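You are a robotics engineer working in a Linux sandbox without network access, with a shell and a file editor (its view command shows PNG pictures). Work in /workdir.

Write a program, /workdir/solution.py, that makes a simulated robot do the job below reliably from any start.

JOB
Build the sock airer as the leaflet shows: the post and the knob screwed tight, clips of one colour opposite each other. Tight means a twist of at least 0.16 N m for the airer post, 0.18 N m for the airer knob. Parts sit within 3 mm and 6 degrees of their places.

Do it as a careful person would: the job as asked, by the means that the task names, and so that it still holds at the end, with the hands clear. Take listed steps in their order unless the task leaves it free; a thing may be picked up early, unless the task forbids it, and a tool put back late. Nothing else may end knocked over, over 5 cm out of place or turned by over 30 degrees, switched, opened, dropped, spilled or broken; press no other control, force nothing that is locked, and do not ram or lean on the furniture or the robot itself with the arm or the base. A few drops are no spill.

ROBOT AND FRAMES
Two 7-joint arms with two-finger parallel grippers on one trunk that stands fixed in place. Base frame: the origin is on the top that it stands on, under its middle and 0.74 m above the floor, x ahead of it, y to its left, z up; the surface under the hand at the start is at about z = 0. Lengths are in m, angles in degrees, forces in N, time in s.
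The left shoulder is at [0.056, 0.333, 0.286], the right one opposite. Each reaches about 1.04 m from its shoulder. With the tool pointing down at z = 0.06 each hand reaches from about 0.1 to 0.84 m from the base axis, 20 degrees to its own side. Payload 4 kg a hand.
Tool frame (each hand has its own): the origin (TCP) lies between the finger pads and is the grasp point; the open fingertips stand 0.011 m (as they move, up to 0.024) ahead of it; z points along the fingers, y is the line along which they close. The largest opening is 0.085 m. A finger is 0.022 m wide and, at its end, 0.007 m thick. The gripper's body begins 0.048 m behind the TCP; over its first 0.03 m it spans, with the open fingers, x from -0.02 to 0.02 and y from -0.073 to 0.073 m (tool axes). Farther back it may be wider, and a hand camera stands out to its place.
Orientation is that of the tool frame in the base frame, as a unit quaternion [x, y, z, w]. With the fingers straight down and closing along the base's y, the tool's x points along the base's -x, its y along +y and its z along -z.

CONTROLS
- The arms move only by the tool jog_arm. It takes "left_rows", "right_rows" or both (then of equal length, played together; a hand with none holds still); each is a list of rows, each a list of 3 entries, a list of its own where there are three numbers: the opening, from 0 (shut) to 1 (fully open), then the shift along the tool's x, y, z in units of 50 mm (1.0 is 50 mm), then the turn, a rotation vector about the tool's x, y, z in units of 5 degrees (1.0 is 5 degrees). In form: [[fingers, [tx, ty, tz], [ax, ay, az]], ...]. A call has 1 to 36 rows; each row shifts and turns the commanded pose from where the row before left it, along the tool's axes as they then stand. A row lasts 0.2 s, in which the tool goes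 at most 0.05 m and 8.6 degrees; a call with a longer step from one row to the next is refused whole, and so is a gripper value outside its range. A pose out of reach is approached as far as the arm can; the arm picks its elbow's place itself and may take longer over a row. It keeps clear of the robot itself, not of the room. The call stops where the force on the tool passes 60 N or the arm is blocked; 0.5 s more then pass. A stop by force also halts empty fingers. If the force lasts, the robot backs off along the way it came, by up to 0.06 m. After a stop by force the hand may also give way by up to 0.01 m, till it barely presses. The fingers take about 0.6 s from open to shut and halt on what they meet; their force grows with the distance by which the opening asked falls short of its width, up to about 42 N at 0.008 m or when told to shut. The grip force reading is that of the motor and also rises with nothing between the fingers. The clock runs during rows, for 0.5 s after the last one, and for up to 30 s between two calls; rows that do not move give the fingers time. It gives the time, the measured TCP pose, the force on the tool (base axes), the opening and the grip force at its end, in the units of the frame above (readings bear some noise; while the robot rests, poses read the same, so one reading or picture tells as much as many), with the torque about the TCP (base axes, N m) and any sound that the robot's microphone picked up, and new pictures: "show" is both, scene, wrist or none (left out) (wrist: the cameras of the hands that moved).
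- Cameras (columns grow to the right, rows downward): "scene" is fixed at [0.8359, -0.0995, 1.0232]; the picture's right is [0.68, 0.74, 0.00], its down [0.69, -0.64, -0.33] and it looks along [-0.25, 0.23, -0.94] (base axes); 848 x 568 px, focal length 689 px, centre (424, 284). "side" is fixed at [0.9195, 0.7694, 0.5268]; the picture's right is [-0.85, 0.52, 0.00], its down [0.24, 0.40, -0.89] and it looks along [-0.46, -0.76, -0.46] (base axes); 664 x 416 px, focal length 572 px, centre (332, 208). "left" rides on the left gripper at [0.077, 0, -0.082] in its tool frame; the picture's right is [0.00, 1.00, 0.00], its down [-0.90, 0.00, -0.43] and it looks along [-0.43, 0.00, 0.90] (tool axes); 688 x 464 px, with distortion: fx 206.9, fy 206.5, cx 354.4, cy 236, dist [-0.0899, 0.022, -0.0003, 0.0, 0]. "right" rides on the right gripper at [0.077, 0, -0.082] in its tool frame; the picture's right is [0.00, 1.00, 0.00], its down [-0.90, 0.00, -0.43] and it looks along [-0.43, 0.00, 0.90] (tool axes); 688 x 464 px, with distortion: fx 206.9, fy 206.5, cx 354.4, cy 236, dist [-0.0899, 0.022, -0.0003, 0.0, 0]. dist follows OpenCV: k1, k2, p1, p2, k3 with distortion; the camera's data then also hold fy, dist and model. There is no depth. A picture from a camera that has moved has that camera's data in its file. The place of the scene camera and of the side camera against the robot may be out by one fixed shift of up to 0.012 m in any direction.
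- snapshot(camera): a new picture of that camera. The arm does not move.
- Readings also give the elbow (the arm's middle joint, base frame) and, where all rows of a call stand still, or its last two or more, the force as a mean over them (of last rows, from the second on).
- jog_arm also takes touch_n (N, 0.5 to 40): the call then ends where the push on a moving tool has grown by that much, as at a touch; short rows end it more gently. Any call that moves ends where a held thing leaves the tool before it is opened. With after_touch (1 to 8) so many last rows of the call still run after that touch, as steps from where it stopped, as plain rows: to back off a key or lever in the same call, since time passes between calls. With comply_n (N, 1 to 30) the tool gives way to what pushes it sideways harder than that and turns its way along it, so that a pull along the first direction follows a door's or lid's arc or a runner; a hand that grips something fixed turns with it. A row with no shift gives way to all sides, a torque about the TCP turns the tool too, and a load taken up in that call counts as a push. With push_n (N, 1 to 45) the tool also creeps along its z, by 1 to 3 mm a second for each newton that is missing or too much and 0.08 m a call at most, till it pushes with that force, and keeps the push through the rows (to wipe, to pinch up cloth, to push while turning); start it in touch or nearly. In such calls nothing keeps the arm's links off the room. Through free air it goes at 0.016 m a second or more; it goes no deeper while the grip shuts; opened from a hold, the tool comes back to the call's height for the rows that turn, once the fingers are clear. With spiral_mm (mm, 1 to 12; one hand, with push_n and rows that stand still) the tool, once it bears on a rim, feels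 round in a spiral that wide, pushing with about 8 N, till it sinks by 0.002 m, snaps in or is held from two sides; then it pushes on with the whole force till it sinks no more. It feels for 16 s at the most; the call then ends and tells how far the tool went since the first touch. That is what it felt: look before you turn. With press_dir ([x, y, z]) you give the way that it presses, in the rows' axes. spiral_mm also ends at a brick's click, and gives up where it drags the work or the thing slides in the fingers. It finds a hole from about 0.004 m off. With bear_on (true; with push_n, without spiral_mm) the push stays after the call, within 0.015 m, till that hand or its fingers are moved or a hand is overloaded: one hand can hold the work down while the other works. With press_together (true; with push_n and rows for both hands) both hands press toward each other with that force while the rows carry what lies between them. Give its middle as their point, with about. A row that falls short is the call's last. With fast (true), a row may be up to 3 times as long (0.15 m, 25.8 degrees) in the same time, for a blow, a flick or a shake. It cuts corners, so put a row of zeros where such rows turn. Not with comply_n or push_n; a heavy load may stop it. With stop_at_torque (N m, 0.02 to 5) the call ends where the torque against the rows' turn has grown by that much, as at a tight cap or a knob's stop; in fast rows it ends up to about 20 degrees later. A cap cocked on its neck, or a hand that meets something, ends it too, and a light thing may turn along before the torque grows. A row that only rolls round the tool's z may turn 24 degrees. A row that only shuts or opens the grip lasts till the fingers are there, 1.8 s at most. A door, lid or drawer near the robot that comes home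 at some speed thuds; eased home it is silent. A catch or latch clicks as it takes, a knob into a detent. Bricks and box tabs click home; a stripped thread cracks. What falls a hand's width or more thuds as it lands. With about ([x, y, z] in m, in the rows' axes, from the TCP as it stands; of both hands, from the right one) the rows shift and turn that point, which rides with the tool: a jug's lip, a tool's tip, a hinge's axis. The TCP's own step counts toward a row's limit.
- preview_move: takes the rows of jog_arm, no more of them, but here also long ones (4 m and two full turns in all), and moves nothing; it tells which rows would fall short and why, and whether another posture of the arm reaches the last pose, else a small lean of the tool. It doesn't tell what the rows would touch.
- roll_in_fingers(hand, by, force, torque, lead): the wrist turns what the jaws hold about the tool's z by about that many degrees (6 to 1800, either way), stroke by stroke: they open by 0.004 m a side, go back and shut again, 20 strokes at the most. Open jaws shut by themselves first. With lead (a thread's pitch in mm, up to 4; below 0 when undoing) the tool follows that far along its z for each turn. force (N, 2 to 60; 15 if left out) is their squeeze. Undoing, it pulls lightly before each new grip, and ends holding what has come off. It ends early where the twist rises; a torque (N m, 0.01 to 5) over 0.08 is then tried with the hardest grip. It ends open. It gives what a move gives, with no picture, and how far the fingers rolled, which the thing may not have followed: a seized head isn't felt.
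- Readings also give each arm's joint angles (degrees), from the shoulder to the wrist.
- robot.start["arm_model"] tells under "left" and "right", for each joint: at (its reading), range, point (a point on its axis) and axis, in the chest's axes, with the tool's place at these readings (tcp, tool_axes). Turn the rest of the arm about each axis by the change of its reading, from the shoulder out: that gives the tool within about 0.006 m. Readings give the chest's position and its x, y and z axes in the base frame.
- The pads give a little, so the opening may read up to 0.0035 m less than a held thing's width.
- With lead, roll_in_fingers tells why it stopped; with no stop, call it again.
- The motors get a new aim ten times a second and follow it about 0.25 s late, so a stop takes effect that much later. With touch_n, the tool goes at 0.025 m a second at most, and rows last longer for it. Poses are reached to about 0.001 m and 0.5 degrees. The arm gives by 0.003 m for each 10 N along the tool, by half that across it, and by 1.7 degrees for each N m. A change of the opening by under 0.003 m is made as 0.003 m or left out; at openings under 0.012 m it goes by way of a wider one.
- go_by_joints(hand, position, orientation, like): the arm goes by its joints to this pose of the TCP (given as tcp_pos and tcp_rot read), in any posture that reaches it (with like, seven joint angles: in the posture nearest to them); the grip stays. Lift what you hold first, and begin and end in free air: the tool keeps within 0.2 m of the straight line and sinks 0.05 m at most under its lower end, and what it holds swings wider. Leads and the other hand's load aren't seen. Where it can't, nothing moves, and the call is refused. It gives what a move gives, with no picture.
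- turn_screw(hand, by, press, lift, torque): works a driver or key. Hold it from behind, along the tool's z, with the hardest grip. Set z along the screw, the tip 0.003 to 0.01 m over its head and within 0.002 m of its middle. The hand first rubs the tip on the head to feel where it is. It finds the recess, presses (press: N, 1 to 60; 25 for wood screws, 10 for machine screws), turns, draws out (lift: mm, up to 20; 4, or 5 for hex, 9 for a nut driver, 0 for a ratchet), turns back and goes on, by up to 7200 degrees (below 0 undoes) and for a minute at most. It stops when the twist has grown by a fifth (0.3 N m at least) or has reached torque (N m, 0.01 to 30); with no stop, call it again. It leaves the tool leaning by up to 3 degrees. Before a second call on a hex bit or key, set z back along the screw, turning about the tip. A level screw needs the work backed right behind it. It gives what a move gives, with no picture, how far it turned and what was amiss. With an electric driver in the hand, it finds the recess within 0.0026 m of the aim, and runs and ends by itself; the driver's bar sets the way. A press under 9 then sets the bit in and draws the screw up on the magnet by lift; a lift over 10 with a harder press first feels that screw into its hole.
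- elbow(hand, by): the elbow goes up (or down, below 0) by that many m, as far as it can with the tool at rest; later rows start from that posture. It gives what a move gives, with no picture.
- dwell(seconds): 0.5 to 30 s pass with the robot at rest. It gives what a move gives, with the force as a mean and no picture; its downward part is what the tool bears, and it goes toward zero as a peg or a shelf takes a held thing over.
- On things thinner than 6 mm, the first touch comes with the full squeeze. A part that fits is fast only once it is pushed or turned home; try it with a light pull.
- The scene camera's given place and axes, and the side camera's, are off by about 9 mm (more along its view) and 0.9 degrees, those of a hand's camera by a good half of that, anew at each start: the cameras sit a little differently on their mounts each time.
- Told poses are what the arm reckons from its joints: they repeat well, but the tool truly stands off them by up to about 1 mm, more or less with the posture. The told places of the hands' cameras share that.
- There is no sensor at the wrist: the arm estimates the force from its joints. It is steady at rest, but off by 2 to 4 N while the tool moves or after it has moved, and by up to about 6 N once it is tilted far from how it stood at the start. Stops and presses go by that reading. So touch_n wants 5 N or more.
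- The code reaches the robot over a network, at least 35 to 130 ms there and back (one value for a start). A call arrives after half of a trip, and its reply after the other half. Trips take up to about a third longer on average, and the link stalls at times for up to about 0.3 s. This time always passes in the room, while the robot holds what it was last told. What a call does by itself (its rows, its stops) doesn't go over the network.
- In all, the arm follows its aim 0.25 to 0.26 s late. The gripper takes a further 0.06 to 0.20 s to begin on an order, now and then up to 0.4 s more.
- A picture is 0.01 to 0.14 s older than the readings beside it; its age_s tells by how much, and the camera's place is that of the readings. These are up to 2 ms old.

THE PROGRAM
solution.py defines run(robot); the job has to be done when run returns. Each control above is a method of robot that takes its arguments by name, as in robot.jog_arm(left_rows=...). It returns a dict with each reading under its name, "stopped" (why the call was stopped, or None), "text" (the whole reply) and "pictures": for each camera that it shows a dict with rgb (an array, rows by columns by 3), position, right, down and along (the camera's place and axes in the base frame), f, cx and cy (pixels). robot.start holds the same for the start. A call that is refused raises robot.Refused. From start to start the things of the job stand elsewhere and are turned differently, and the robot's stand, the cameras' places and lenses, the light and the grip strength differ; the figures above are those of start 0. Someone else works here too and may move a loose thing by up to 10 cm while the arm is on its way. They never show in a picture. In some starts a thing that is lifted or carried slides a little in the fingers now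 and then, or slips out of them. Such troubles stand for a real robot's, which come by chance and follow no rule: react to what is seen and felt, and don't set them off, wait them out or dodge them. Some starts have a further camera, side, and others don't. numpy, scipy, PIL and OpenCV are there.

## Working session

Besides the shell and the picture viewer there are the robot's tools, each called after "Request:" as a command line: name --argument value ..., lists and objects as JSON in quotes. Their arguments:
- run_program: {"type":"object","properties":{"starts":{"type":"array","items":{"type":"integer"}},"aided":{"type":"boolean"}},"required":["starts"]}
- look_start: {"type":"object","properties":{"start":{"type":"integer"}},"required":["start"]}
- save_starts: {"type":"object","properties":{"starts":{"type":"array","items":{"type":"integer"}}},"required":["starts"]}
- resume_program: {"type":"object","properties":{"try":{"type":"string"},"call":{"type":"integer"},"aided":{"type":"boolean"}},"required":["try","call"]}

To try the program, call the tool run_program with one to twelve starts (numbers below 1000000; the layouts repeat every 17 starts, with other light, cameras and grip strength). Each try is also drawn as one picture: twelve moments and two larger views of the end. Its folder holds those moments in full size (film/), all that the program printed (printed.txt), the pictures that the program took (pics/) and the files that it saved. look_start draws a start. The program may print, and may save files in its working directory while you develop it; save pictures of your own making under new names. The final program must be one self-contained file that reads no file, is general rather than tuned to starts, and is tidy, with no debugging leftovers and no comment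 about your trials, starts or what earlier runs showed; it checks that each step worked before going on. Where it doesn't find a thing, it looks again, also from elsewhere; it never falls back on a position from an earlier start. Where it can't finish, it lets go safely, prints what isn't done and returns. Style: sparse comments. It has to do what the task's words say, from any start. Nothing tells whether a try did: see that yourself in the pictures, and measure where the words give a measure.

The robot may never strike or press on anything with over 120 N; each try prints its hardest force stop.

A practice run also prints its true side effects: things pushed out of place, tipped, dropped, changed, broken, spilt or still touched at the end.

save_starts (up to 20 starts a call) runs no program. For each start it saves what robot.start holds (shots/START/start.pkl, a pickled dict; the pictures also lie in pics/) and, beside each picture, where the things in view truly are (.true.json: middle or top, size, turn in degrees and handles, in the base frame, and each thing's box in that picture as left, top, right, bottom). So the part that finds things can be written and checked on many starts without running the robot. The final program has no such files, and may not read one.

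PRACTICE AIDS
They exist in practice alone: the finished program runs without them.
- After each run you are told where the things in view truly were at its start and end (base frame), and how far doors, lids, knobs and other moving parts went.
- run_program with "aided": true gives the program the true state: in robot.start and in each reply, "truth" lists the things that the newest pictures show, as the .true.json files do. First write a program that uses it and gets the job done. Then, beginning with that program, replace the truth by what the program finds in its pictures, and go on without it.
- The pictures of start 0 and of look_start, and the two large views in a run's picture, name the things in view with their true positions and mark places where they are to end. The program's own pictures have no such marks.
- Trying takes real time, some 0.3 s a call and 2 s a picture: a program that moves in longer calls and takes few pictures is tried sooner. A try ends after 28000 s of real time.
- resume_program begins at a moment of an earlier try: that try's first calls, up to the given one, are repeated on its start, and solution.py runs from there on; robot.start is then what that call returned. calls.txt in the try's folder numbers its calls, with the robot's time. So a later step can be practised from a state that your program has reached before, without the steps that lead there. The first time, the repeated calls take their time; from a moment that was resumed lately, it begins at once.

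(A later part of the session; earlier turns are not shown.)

```bash
cd /workdir && ls && wc -l src/*.py
```

```text
__pycache__
build.py
cal0.py
cal1.py
cols.pkl
dev.py
devlib.py
drop.sh
dv.py
ed.py
fix0_left.npy
fix0_right.npy
frozen
index.pkl
kin.py
lay.py
lg.sh
m0_right.npy
mont.py
pics
runs
shots
sim1.py
solution.py
solution_038.py
src
src_v1
src_v2
src_v3
src_v4
src_v5
src_v6
start0
stat1.py
stub.sh
sv.py
t_22.py
t_bal.py
t_c3.py
t_cal.py
t_cal2.py
t_cal3.py
t_cal4.py
t_cal5.py
t_cal6.py
t_cap.py
t_clip.py
t_clip2.py
t_cols.py
t_cols2.py
t_crowd.py
t_foot.py
t_index.py
t_knob.py
t_knob2.py
t_knob3.py
t_knob4.py
t_lay.py
t_load.py
t_load2.py
t_mount.py
t_mount2.py
t_posterr.py
t_press.py
t_rail.py
t_share.py
t_sits.py
t_skew.py
t_spot.py
t_thread.py
t_tint.py
tru.py
verdict.py
view
vis0.py
yaws.py
  389 src/a_core.py
   39 src/b_parts.py
  214 src/c_hand.py
  137 src/d_find.py
  535 src/e_job.py
 1314 total
```

```bash
cd /workdir && cat src/a_core.py
```

```text
"""Builds the sock airer. Lengths are in mm, angles in degrees, poses are 4x4 matrices."""
import itertools
from contextlib import suppress
from functools import partial

import cv2
import numpy as np
from scipy.spatial.transform import Rotation

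inv = np.linalg.inv
norm = np.linalg.norm


class Trouble(Exception):
    """A step did not work out."""


# ---------------------------------------------------------------- geometry

def frame(at, axes=np.eye(3)):
    pose = np.eye(4)
    pose[:3, :3], pose[:3, 3] = axes, at
    return pose


def shift(x=0.0, y=0.0, z=0.0):
    return frame((x, y, z))


def twist(six):
    return frame(six[:3], Rotation.from_rotvec(np.radians(six[3:])).as_matrix())


def untwist(pose):
    return np.r_[pose[:3, 3], np.degrees(Rotation.from_matrix(pose[:3, :3]).as_rotvec())]


def yaw(angle):
    return twist([0, 0, 0, 0, 0, angle])


def pitch(angle):
    return twist([0, 0, 0, 0, angle, 0])


def place(xy, z, heading=0.0):
    return frame((xy[0], xy[1], z)) @ yaw(heading)


def carry(pose, points):
    return np.asarray(points) @ pose[:3, :3].T + pose[:3, 3]


def bearing(vector):
    return np.degrees(np.arctan2(vector[1], vector[0]))


def wrap(angle, period=360):
    return (angle + period / 2) % period - period / 2


def tilt(pose):
    return np.degrees(np.arccos(np.clip(pose[2, 2], -1, 1)))


def pointing(at, heading, lean=0.0):
    """Tool pose with the fingers down; the camera trails the heading and a lean raises it."""
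    return frame(at) @ yaw(heading) @ pitch(180 + lean)


# ---------------------------------------------------------------- shapes

class Shape:
    """The edges and the bulk of a thing, in its own frame."""

    def __init__(self):
        self.fixed, self.lathes, self.boxes = [np.zeros((0, 6))], [], []

    def line(self, start, end, step=2.0):
        start, run = np.array(start, float), np.subtract(end, start)
        count = max(2, int(norm(run) / step))
        along = np.linspace(1.5, norm(run) - 1.5, count)[:, None] / norm(run)
        self.fixed.append(np.c_[start + along * run, np.tile(run / norm(run), (count, 1))])
        return self

    def loop(self, corners):
        for start, end in zip(corners, corners[1:] + corners[:1]):
            self.line(start, end)
        return self

    def square(self, x, y, z, half):
        return self.loop([(x + a * half, y + b * half, z) for a, b in ((1, 1), (-1, 1), (-1, -1), (1, -1))])

    @staticmethod
    def circle(radius, z, x=0.0):
        turn = np.linspace(0, 2 * np.pi, int(np.clip(4 * radius, 20, 140)), endpoint=False)
        c, s = np.cos(turn), np.sin(turn)
        return np.c_[x + radius * c, radius * s, z + 0 * c, -s, c, 0 * c]

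    def ring(self, radius, z, x=0.0):
        self.fixed.append(self.circle(radius, z, x))
        return self

    def join(self, other, pose):
        """Takes over the fixed edges of another shape."""
        for rows in other.fixed:
            self.fixed.append(np.c_[carry(pose, rows[:, :3]), rows[:, 3:] @ pose[:3, :3].T])
        return self

    def lathe(self, *profile, x=0.0):
        """A round body, given as (radius, z) from the bottom up; its outline counts as edges."""
        self.lathes.append((np.array(profile, float), x))
        return self

    def box(self, low, high):
        self.boxes.append((np.array(low, float), np.array(high, float)))
        return self

    def crown(self, radius):
        """Points round the top of the round body."""
        return self.circle(radius, self.lathes[0][0][-1, 1])[:, :3]

    def outline(self, eye):
        for profile, x in self.lathes:
            off = eye[:2] - (x, 0)
            closed = np.r_[[(0, profile[0, 1])], profile, [(0, profile[-1, 1])]]
            steps = np.diff(closed, axis=0)
            for (radius, z), before, after in zip(profile, steps, steps[1:]):
                rim = self.circle(radius, z, x)
                outward = np.c_[rim[:, 4], -rim[:, 3]] @ off - radius
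                facing = [dz * outward - dr * (eye[2] - z) > 0 for dr, dz in (before, after)]
                yield rim[facing[0] != facing[1]]
                if after[1] > 3.5:
                    slope = after[0] / after[1]
                    rise = np.arange(1.5, after[1] - 1, 2.0)
                    r = radius + slope * rise
                    cosine = (r + slope * (eye[2] - z - rise)) / max(norm(off), 1e-6)
                    r, rise, cosine = (v[np.abs(cosine) < 0.98] for v in (r, rise, cosine))
                    for side in (-1, 1):
                        turn = np.arctan2(off[1], off[0]) + side * np.arccos(cosine)
                        c, s = np.cos(turn), np.sin(turn)
                        yield np.c_[x + r * c, r * s, z + rise, slope * c, slope * s, 1 + 0 * c]

    def edges(self, eye):
        """Points and directions of the edges, as far as the eye's place decides on them."""
        rows = np.concatenate(self.fixed + list(self.outline(eye)))
        return rows[:, :3], rows[:, 3:]

    def contains(self, points, skin=0.25):
        inside = np.zeros(points.shape[:-1], bool)
        for low, high in self.boxes:
            inside |= ((points > low + skin) & (points < high - skin)).all(-1)
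        for profile, x in self.lathes:
            limit = np.minimum(*(np.interp(points[..., 2] + dz, profile[:, 1], profile[:, 0], 0, 0)
                                 for dz in (-skin, skin)))
            inside |= np.hypot(points[..., 0] - x, points[..., 1]) < limit - skin
        return inside


def finger_reach(gap):
    """How far the fingertips stand ahead of the TCP."""
    return np.sqrt(57.15 ** 2 - (gap / 2 - 5.6) ** 2) - 32.8


def gripper_shape(gap):
    shape, tip, half = Shape(), finger_reach(gap), gap / 2
    for low, high in ((half - 0.5, half + 9), (-half - 9, -half + 0.5)):
        shape.box((-12, low, -60), (12, high, tip + 0.5))
    for low, high in ((half + 6, half + 17), (-half - 17, -half - 6)):
        shape.box((-10, low, -60), (10, high, tip - 15))
    for low, high in ((half + 1, half + 40), (-half - 40, -half - 1)):
        shape.box((-20, low, -60), (20, high, tip - 42))
    return shape.box((-22, -75, -130), (22, 75, -47))


# ---------------------------------------------------------------- seeing

TABLE_COLOUR = np.array([100, 120, 108], np.float32)
COLOURS = {  # hue, saturation and value, once the table is balanced to TABLE_COLOUR
    'teal': ((168, 0.33, 25), (196, 1, 999)),
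    'yellow': ((46, 0.42, 80), (68, 1, 999)),
    'wood': ((28, 0.30, 70), (46, 0.70, 999)),
    'white': ((0, 0, 158), (360, 0.2, 999)),
    'grey': ((172, 0.06, 35), (250, 0.45, 150)),
}
TINTS = {'orange': (1, 0, -1), 'blue': (-1, 0, 1)}  # what is left of the caps' colours even in glare
AREA = np.array([(300, -640), (720, 640)])
CELL = 1.5
JOINT_DOUBT = [0.05, 0.05, 0.05, 0.05, 0.2, 0.2, 0.05]


def camera_pose(picture):
    axes = np.array([picture['right'], picture['down'], picture['along']]).T
    return frame(1000 * np.array(picture['position']), Rotation.from_matrix(axes).as_matrix())


class View:
    """One picture of a hand camera."""

    def __init__(self, picture, hand):
        self.told, self.joints, self.tool_at = camera_pose(picture), hand.joints, hand.pose_at
        self.allow_for(hand.errors)
        self.depth_doubt = 0 if hand.errors.any() else 15
        self.tool = self.pose @ inv(hand.bracket @ twist(hand.errors[:6]))
        self.screens = [(gripper_shape(hand.gap), self.tool)]
        self.focal = np.array([picture['f'], picture.get('fy', picture['f'])])
        self.centre = np.array([picture['cx'], picture['cy']])
        self.lens = np.array(picture.get('dist', np.zeros(5)), float)
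        self.rgb = picture['rgb'].astype(np.float32)
        top = cv2.blur(self.plan(0), (3, 3))[30:220:2, ::2]
        lit = top[top.min(2) > 35]
        if len(lit) > 200:
            green = np.log(lit) @ (-1, 2, -1)
            self.rgb *= TABLE_COLOUR / np.median(lit[np.abs(green - np.sort(green)[int(0.85 * len(lit))]) < 0.07], axis=0)
        glare = np.clip((picture['rgb'].astype(np.float32) - 240) / 12, 0, 1)
        self.rgb += glare * (self.rgb.max(2, keepdims=True) - self.rgb)
        smooth = cv2.GaussianBlur(self.rgb, (0, 0), 0.6)
        self.dv, self.du = np.gradient(smooth, axis=(0, 1))
        uu, vv, uv = ((a * b).mean(2) for a, b in ((self.du, self.du), (self.dv, self.dv), (self.du, self.dv)))
        size = np.sqrt(uu + vv) + 1e-3
        self.grain = cv2.GaussianBlur(np.dstack([uu - vv, 2 * uv]) / (size * (size + 7))[..., None], (0, 0), 0.7)

    def allow_for(self, errors):
        """errors: how the camera is off on its mount (six numbers), then how the joints' readings are (seven)."""
        self.pose = self.tool_at(self.joints + errors[6:]) @ inv(self.tool_at(self.joints)) @ self.told @ twist(errors[:6])

    def pixels(self, points):
        seen = (np.asarray(points) - self.pose[:3, 3]) @ self.pose[:3, :3]
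        flat = np.clip(seen[..., :2] / np.maximum(seen[..., 2:], 1.0), -9, 9)
        x, y = flat[..., 0], flat[..., 1]
        k1, k2, p1, p2, k3 = self.lens
        r = x * x + y * y
        gain = 1 + r * (k1 + r * (k2 + r * k3))
        bent = [x * gain + 2 * p1 * x * y + p2 * (r + 2 * x * x), y * gain + p1 * (r + 2 * y * y) + 2 * p2 * x * y]
        return np.stack(bent, -1) * self.focal + self.centre

    def sample(self, image, pixels):
        pixels = np.clip(pixels, -9, 9999).astype(np.float32)
        return cv2.remap(image, pixels[..., 0], pixels[..., 1], cv2.INTER_CUBIC)

    def plan(self, z):
        """The work area at height z, as seen from above."""
        x, y = np.meshgrid(*(np.arange(low, high, CELL) for low, high in AREA.T), indexing='ij')
        return self.sample(self.rgb, self.pixels(np.dstack([x, y, z + 0 * x])))

    @staticmethod
    def coloured(rgb, colour):
        if colour in TINTS:
            return rgb @ TINTS[colour] > 26
        return cv2.inRange(cv2.cvtColor(np.maximum(rgb, 0), cv2.COLOR_RGB2HSV), *COLOURS[colour])

    def share(self, colour, points):
        """How many of these points show this colour, from 0 to 1."""
        return np.mean(self.coloured(self.sample(self.rgb, self.pixels(points)[None]), colour) > 0)

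    def blobs(self, colour, z, least, most):
        """Outlines of the patches of this colour and size (mm2) at height z, largest first."""
        mask = self.coloured(cv2.GaussianBlur(self.plan(z), (0, 0), 0.8), colour)
        mask = cv2.morphologyEx(mask, cv2.MORPH_OPEN, np.ones((2, 2), np.uint8))
        found = cv2.findContours(mask, cv2.RETR_EXTERNAL, cv2.CHAIN_APPROX_NONE)[0]
        found = [c for c in found if least < cv2.contourArea(c) * CELL ** 2 < most]
        found = [AREA[0] + CELL * c[:, 0, ::-1] for c in sorted(found, key=cv2.contourArea, reverse=True)]
        return [outline for outline in found if self.overlooks(outline.mean(0), z)]

    def overlooks(self, xy, z):
        return norm(xy - self.pose[:2, 3]) < 1.1 * (self.pose[2, 3] - z)

    def visible(self, points, things):
        eye = self.pose[:3, 3]
        ray = eye - points
        length = norm(ray, axis=1)[:, None]
        way = np.minimum(np.r_[0.7, 1.4, 2.2, 3:20:1.3, 20:300:3.0] / length, 1)
        path = points[:, None] + way[..., None] * ray[:, None]
        pixels = self.pixels(points)
        clear = ((pixels > 6) & (pixels < np.array(self.rgb.shape[1::-1]) - 7)).all(1)
        for shape, pose in self.screens + things:
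            clear &= ~shape.contains(carry(inv(pose), path)).any(1)
        return clear

    def edges(self, shape, pose, among):
        """The visible edge points of a shape and their normals in the picture."""
        points, along = shape.edges(carry(inv(pose), self.pose[:3, 3]))
        points, along = carry(pose, points), along @ pose[:3, :3].T
        keep = self.visible(points, [(shape, pose), *among])
        points, along = points[keep], along[keep]
        normal = (self.pixels(points + 0.1 * along) - self.pixels(points))[:, ::-1] * (1, -1)
        return points, normal / (norm(normal, axis=1)[:, None] + 1e-9)

    def trace(self, points, normal, reach):
        """Where the picture's edges lie near these points, their weight, and their bright side."""
        offsets = np.arange(-reach - 1.5, reach + 1.6, 0.25)
        base = self.pixels(points)
        slope = 0
        for aside in (-0.8, 0, 0.8):
            line = (base + aside * normal[:, ::-1] * (1, -1))[:, None] + offsets[:, None] * normal[:, None]
            slope += (self.sample(self.du, line) * normal[:, :1, None]
                      + self.sample(self.dv, line) * normal[:, 1:, None]) / 3
        size = np.sqrt((slope ** 2).mean(2))
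        peaks = (size >= np.roll(size, 1, 1)) & (size >= np.roll(size, -1, 1)) & (np.abs(offsets) <= reach)
        merit = size * peaks * np.exp(-(offsets / reach) ** 2)
        best, rows = merit.argmax(1), np.arange(len(points))
        height = size[rows, best] * (merit.max(1) > 0)
        crest = np.maximum(size - 0.7 * height[:, None], 0) * (np.abs(offsets - offsets[best, None]) < 1.3) + 1e-9
        found = base + ((crest @ offsets) / crest.sum(1))[:, None] * normal
        return found, np.where(height > 2, height / (height + 6), 0), np.sign(slope[rows, best].sum(1))


def oblong(outline):
    """Middle, heading of the long side, length and width of the box round an outline."""
    middle, sides, angle = cv2.minAreaRect(outline.astype(np.float32))
    return np.array(middle), angle + 90 * (sides[0] < sides[1]), max(sides), min(sides)


def search(shape, pose, views, span, about, among=()):
    """The pose within +-span, along and round the axes of about, whose edges the views show best."""
    seen = []
    for view in views:
        points, normal = view.edges(shape, pose, among)
        every = 1 + len(points) // 130
        points, (u, v) = points[::every], normal[::every].T
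        if len(points):
            seen.append((view, carry(inv(about), points), np.c_[u * u - v * v, 2 * u * v]))
    if not seen or not np.any(span):
        return pose
    sweep = np.zeros(6)
    for (view, local, _), axis in itertools.product(seen, np.flatnonzero(span)):
        moved = view.pixels(carry(about @ twist(np.eye(6)[axis]), local)) - view.pixels(carry(about, local))
        sweep[axis] = max(sweep[axis], np.median(norm(moved, axis=1)) * span[axis])
    stride = 1.4
    while np.prod(2 * np.ceil(sweep / stride) + 1) > 20000:
        stride *= 1.1
    counts = np.ceil(sweep / stride).astype(int)
    grid = np.array(list(itertools.product(*(np.linspace(-s, s, 2 * n + 1) for s, n in zip(span, counts)))))
    turns = Rotation.from_rotvec(np.radians(grid[:, 3:])).as_matrix()
    score = -0.02 * ((grid / np.maximum(span, 1e-9)) ** 2).sum(1)
    for view, local, weights in seen:
        for start in range(0, len(grid), 2000):
            part = slice(start, start + 2000)
            moved = local @ turns[part].transpose(0, 2, 1) + grid[part, None, :3]
            grain = view.sample(view.grain, view.pixels(carry(about, moved)))
            score[part] += (grain * weights).sum((1, 2)) / sum(len(s[1]) for s in seen)
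    return about @ twist(grid[score.argmax()]) @ inv(about) @ pose


def fit(shape, pose, views, sigma, span=np.zeros(6), about=None, among=(), errors=None):
    """Fits a shape's edges to the views; gives its pose and the share of the edges that are there.

    sigma is how far the pose may be off along and round the axes of about (the shape's own if left out).
    The errors of the camera and the arm, if given, are fitted as well, in place.
    """
    about = pose if about is None else about
    sigma, origin = np.array(sigma, float), inv(about) @ pose
    free = np.flatnonzero(sigma)
    six = untwist(inv(about) @ search(shape, pose, views, np.array(span, float), about, among) @ inv(origin))
    state = np.r_[six[free], 0, [] if errors is None else errors]
    spread = np.r_[sigma[free], 0.3, [] if errors is None else [6] * 3 + [0.6] * 3 + JOINT_DOUBT]

    def unpack(state):
        six[free] = state[:len(free)]
        if errors is not None:
            errors[:] = state[-len(errors):]
            for view in views:
                view.allow_for(errors)
        return about @ twist(six) @ origin

    def misses(state):
        pose = unpack(state)
        return np.concatenate([((view.pixels(carry(pose, local)) - found) * normal).sum(1) - state[len(free)] * side
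                               for view, local, normal, found, side in traced])

    for reach in (3.5, 2.5, 1.5, 1.25):
        pose, traced, weights = unpack(state), [], []
        for view in views:
            points, normal = view.edges(shape, pose, among)
            if len(points):
                found, weight, side = view.trace(points, normal, reach)
                traced.append((view, carry(inv(pose), points), normal, found, side))
                weights.append(weight)
        if sum(map(len, weights)) < 12:
            return pose, 0.0
        weights, miss = np.concatenate(weights), misses(state)
        slopes = np.array([(misses(state + 0.01 * unit) - miss) / 0.01 for unit in np.eye(len(state))])
        step = np.zeros(len(state))
        for _ in range(8):
            trust = 500 * len(traced) / len(miss) * weights ** 2 / (1 + (4 * (miss + step @ slopes) / reach) ** 2) ** 1.5
            step = -np.linalg.solve((slopes * trust) @ slopes.T + np.diag(spread ** -2),
                                    slopes @ (trust * miss) + state / spread ** 2)
        state = state + step
    return unpack(state), float(np.mean((weights > 0) & (np.abs(misses(state)) < 0.7)))
```

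```bash
cd /workdir && cat src/b_parts.py src/c_hand.py
```

```text
# ---------------------------------------------------------------- the parts, z up from their bottom

FLOOR, RACK = 4, 74
BOSS, STUD_TOP, COLLAR, HUB_TOP, ARM_TOP, DISC_TOP, POST_TOP, KNOB_TOP = 28, 42, 118, 138, 148, 158, 172, 197
SOCKET, EYE = 18, 85

FOOT_PROFILE = [(62, 0), (64, 2), (64, 11.5), (61, 14.5), (14, 16.5), (14, BOSS)]
POST_PROFILE = [(10.5, 0), (11, 0.5), (11, 68.2), (14.8, 68.2), (14.8, 88.5), (13.5, 90), (6, 90), (6, 126.7),
                (4.7, 128), (3.7, 128), (3.7, 144)]
CAP_PROFILE = [(12.9, 66), (13, 75.7), (11, 78)]

FOOT = Shape().lathe(*FOOT_PROFILE, (4.7, BOSS), (4.7, STUD_TOP)).ring(14, BOSS)
POST = Shape().lathe(*POST_PROFILE).ring(11, 18)
HUB = Shape().box((-28, -28, 0), (28, 28, 20)).square(0, 0, 20, 28).square(0, 0, 20, 6.3)
ARM = Shape().box((-6, -6.5, 18), (74, 6.5, 28)).box((-5, -5, 0), (5, 5, 18)).lathe((14, 18), (14, 28), x=EYE)
ARM.ring(9.5, 28, EYE).line((-6, -6.5, 28), (-6, 6.5, 28))
DISC = Shape().lathe((26.8, 0), (26.8, 8.8), (26, 10)).ring(6.25, 10)
KNOB = Shape().lathe((14.5, 0), (15.1, 2.5), (14.9, 19), (13.1, 21)).ring(13.1, 21)
CAP = Shape().lathe(*CAP_PROFILE)
RAIL = Shape()  # the stretch of the rack on both sides of a clip
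CLIP = Shape().lathe(*CAP_PROFILE).ring(10.8, 78.2).box((-3.2, -4.8, 1.7), (3.2, 4.8, 50))
CLIP.loop([(3.2, 4.8, 1.7), (-3.2, 4.8, 1.7), (-3.2, -4.8, 1.7), (3.2, -4.8, 1.7)])
for side in (-1, 1):
    HUB.square(SOCKET * side, 0, 20, 5.3).square(0, SOCKET * side, 20, 5.3)
    ARM.line((-6, 6.5 * side, 28), (72, 6.5 * side, 28))
    for y in (-4.8, 4.8):
        CLIP.line((3.2 * side, y, 1.7), (6.4 * side, y, 45), 4.0)
    RAIL.line((-70, 21.7 * side, 66), (70, 21.7 * side, 66)).ring(10, 66, 56 * side).ring(10.8, 78.2, 56 * side)
ARM_SEATS = [yaw(-90 * number) @ shift(SOCKET, 0, ARM_TOP - 28) for number in range(4)]


def cross_of(arm_seats):
    """The lock disc and the arms under it, as one shape that stands on the table."""
    shape = Shape().lathe((26.8, ARM_TOP), (26.8, DISC_TOP - 1.2), (26, DISC_TOP))
    for seat in arm_seats:
        shape.join(ARM, seat)
    return shape


# ---------------------------------------------------------------- moving

CLEAR = 235  # TCP height at which empty fingers pass over everything
FULL_GAP, PALM = 85, 48
WRIST, REACH = 310, 708  # from the TCP back to the wrist; from the shoulder to the wrist
HOME = np.array([0, 15, 0, 85, 0, 80, 0])  # joint angles with room to all sides
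BULK = [(0, 0, 0), (0, 50, -60), (0, -50, -60), (77, 0, -82), (-20, 0, -160), (50, 25, -160), (50, -25, -160)]
SKIN, MARGIN = 25, 20  # the hand ends so far beyond the points of its bulk, and likes so much room round it


def heading_of(tool):
    return bearing(tool[:2, 1]) - 90


def raised(pose, height):
    return shift(z=max(0, height - pose[2, 3])) @ pose


def ahead(tool, distance, aside=0):
    """The tool pose moved level, along and across its heading."""
    return frame(carry(yaw(heading_of(tool)), (distance, aside, 0))) @ tool


def viewpoint(point, distance, heading, lead=0.12):
    """The tool pose whose camera is this far above a point; lead is the slope of the line of sight."""
    return pointing(point, heading) @ shift(-77 + lead * distance, 0, 82 - distance)


class Hand:
    def __init__(self, robot, side):
        self.robot, self.side = robot, side
        self.errors, self.skew, self.opening = np.zeros(13), np.eye(4), 1.0
        self.load, self.held, self.width, self.source = None, np.eye(4), 0.0, None
        self.read(robot.start)
        self.bracket = inv(self.pose) @ camera_pose(robot.start['pictures'][side])
        self.model, self.chest = robot.start['arm_model'][side], 1000 * np.array(robot.start['chest position'])
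        self.shoulder = self.chest + 1000 * np.array(self.model['point'][1])
        self.roll_sign = -np.sign(np.dot(self.model['axis'][6], self.model['tool_axes'][2]))

    def read(self, reply):
        def get(name):
            return np.array(reply[f'{self.side}_{name}'], float)

        self.aim = self.pose = frame(1000 * get('tcp_pos'), Rotation.from_quat(get('tcp_rot')).as_matrix()) @ self.skew
        self.gap, self.joints = 1000 * get('width'), get('joint angles')
        self.elbow = 1000 * get('elbow')[2]
        self.force, self.torque, self.stopped = get('force'), get('torque'), reply['stopped']

    def call(self, control, **arguments):
        try:
            self.read(getattr(self.robot, control)(**arguments))
        except self.robot.Refused as refusal:
            raise Trouble(f'{control} was refused: {refusal}') from refusal

    def rest(self):
        self.call('dwell', seconds=0.6)

    def play(self, poses, **options):
        """Goes through the poses, one a row. True if nothing stopped the hand."""
        for start in range(0, len(poses), 36):
            rows, aim = [], self.aim
            for pose in poses[start:start + 36]:
                step = untwist(self.skew @ inv(aim) @ pose @ inv(self.skew))
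                rows.append([self.opening, (step[:3] / 50).tolist(), (step[3:] / 5).tolist()])
                aim = pose
            self.call('jog_arm', **{f'{self.side}_rows': rows}, **options)
            if self.load and self.gap < self.width - 5:
                raise Trouble(f'the part has left the {self.side} hand')
            if self.stopped:
                return False
            if self.is_at(aim, 3):
                self.aim = aim
        return True

    def outward(self, point):
        return bearing(np.subtract(point[:2], self.shoulder[:2]))

    def wrist_roll(self, tool):
        """About where the last joint stands at this pose."""
        return wrap(180 + self.roll_sign * (heading_of(tool) - self.outward(tool[:3, 3])))

    def overreach(self, tool):
        wrist = carry(tool, (0, 0, -WRIST)) - self.shoulder
        return max(0, norm(wrist[:2]) - np.sqrt(max(0, REACH ** 2 - wrist[2] ** 2)))

    def within_reach(self, tool):
        return frame(carry(yaw(self.outward(tool[:3, 3])), (-self.overreach(tool), 0, 0))) @ tool

    def path(self, goal, stride):
        start = self.aim
        turn = wrap(heading_of(goal) - heading_of(start))
        both = self.joints[4] + self.joints[6]
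        roll = both + wrap(self.wrist_roll(start) - both) - np.clip(self.joints[4], -35, 35)
        roll += self.roll_sign * (turn - wrap(self.outward(goal[:3, 3]) - self.outward(start[:3, 3])))
        if abs(roll) > 185 and abs(turn) > 12:
            turn -= 360 * self.roll_sign * np.sign(roll)
        rest = untwist(inv(yaw(turn) @ start) @ goal)[3:]
        run = goal[:3, 3] - start[:3, 3]
        count = int(max(1, np.ceil(norm(run) / stride), np.ceil((abs(turn) + norm(rest)) / 8.3)))
        return [frame(start[:3, 3] + part * run, (yaw(part * turn) @ start @ twist([0, 0, 0, *part * rest]))[:3, :3])
                for part in np.arange(1, count + 1) / count]

    def is_at(self, goal, slack):
        off = untwist(inv(goal) @ self.pose)
        return norm(off[:3]) < slack and norm(off[3:]) < 0.6 * slack

    def glide(self, goal, stride, slack):
        if not self.play([self.within_reach(pose) for pose in self.path(goal, stride) + [goal]]):
            raise Trouble(f'the {self.side} hand was stopped: {self.stopped}')
        return self.is_at(self.within_reach(goal), slack)

    def move(self, goal, stride=38):
        """A straight move through free air."""
        for _ in range(3):
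            if self.glide(goal, stride, 2.8):
                return
            self.aim = self.pose
        raise Trouble(f'the {self.side} hand does not get where it should')

    def rise(self, height, stride=38):
        if self.pose[2, 3] < height - 2:
            self.move(raised(self.aim, height), stride)

    def travel(self, goal, height=CLEAR):
        """Up to a safe height, across, and down to the goal."""
        self.rise(height)
        above = raised(goal, max(height, self.aim[2, 3]))
        twisted = (self.joints[5] < 0 or abs(self.joints[4]) > 100) and norm(above[:2, 3] - self.aim[:2, 3]) > 120
        if (twisted and not self.load) or not self.glide(above, 38, 12) or (self.joints[5] < 0 and tilt(above) > 170):
            self.go_home()
            self.move(raised(goal, max(height, CLEAR) + 40))
        if self.elbow < 470:
            self.call('elbow', hand=self.side, by=0.1)
        if not self.is_at(goal, 2.5):
            self.move(goal)

    def pose_at(self, joints):
        pose = frame(self.chest)
        for point, axis, turn in zip(self.model['point'], self.model['axis'], joints - self.model['at']):
            pivot = frame(1000 * np.array(point))
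            pose = pose @ pivot @ twist([0, 0, 0, *turn * np.array(axis)]) @ inv(pivot)
        return pose @ frame(1000 * np.array(self.model['tcp']), np.transpose(self.model['tool_axes']))

    def go_home(self):
        """Straightens a twisted arm, in short hops by its joints."""
        self.glide(raised(self.pose, CLEAR + 40), 38, 12)
        start, hops = self.joints, int(np.abs(HOME - self.joints).max() // 45) + 1
        for like in np.linspace(start, HOME, hops + 1)[1:]:
            goal = raised(self.pose_at(like), CLEAR + 70)
            with suppress(Trouble):
                self.call('go_by_joints', hand=self.side, position=(goal[:3, 3] / 1000).tolist(),
                          orientation=Rotation.from_matrix(goal[:3, :3]).as_quat().tolist(), like=like.tolist())

    def feel(self, goal, stride, push=6):
        """Moves gently toward the goal. True if it got there without touching anything."""
        return self.play(self.path(goal, stride), touch_n=push)

    def set_gap(self, gap):
        self.opening = float(np.clip(gap / FULL_GAP, 0, 1))
        self.play([self.aim] * 2)

    def withdraw(self):
        self.aim = self.pose
        self.move(shift(z=25) @ self.aim, 10)

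    def let_go(self, slack):
        self.load = None
        self.set_gap(self.gap + slack)
        self.withdraw()

    def get_clear(self):
        """Rises after a mishap, with the part if the fingers still have it."""
        self.rest()
        if self.gap < self.width - 5:
            self.load = None
        if not self.load and self.opening == 0:
            self.set_gap(self.gap + 12)
        if self.pose[2, 3] < CLEAR - 5:
            self.glide(shift(z=25) @ self.pose, 10, 3)
            if not self.glide(raised(self.pose, CLEAR), 38, 12):
                self.go_home()

    def put_back(self):
        if self.load:
            self.travel(shift(z=70) @ self.source, CLEAR + 70)
            self.feel(self.source, 2)
            self.let_go(10)

    def snap(self):
        """Takes a picture; from then on the tool's pose is reckoned from the camera's."""
        self.rest()
        view = View(self.robot.snapshot(camera=self.side)['pictures'][self.side], self)
        self.skew = self.skew @ inv(self.pose) @ view.tool
        self.aim = self.pose = view.tool
        return view

    def easy_heading(self, point, headings=range(0, 360, 15)):
        """Of these headings, the nearest one that leaves the wrist room to turn."""
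        def effort(heading):
            roll = self.wrist_roll(pointing((*point[:2], 0), heading))
            return abs(roll - self.wrist_roll(self.pose)) + 9 * max(0, abs(roll) - 105)

        return min(headings, key=effort)

    def look(self, point, distance, heading=None, lead=0.12):
        self.travel(viewpoint(point, distance, self.easy_heading(point) if heading is None else heading, lead))
        return self.snap()

    def park(self):
        spot = (450, np.sign(self.shoulder[1]) * 490, 280)
        if norm(self.pose[:3, 3] - spot) > 10:
            self.travel(pointing(spot, self.easy_heading(spot)), 280)
```

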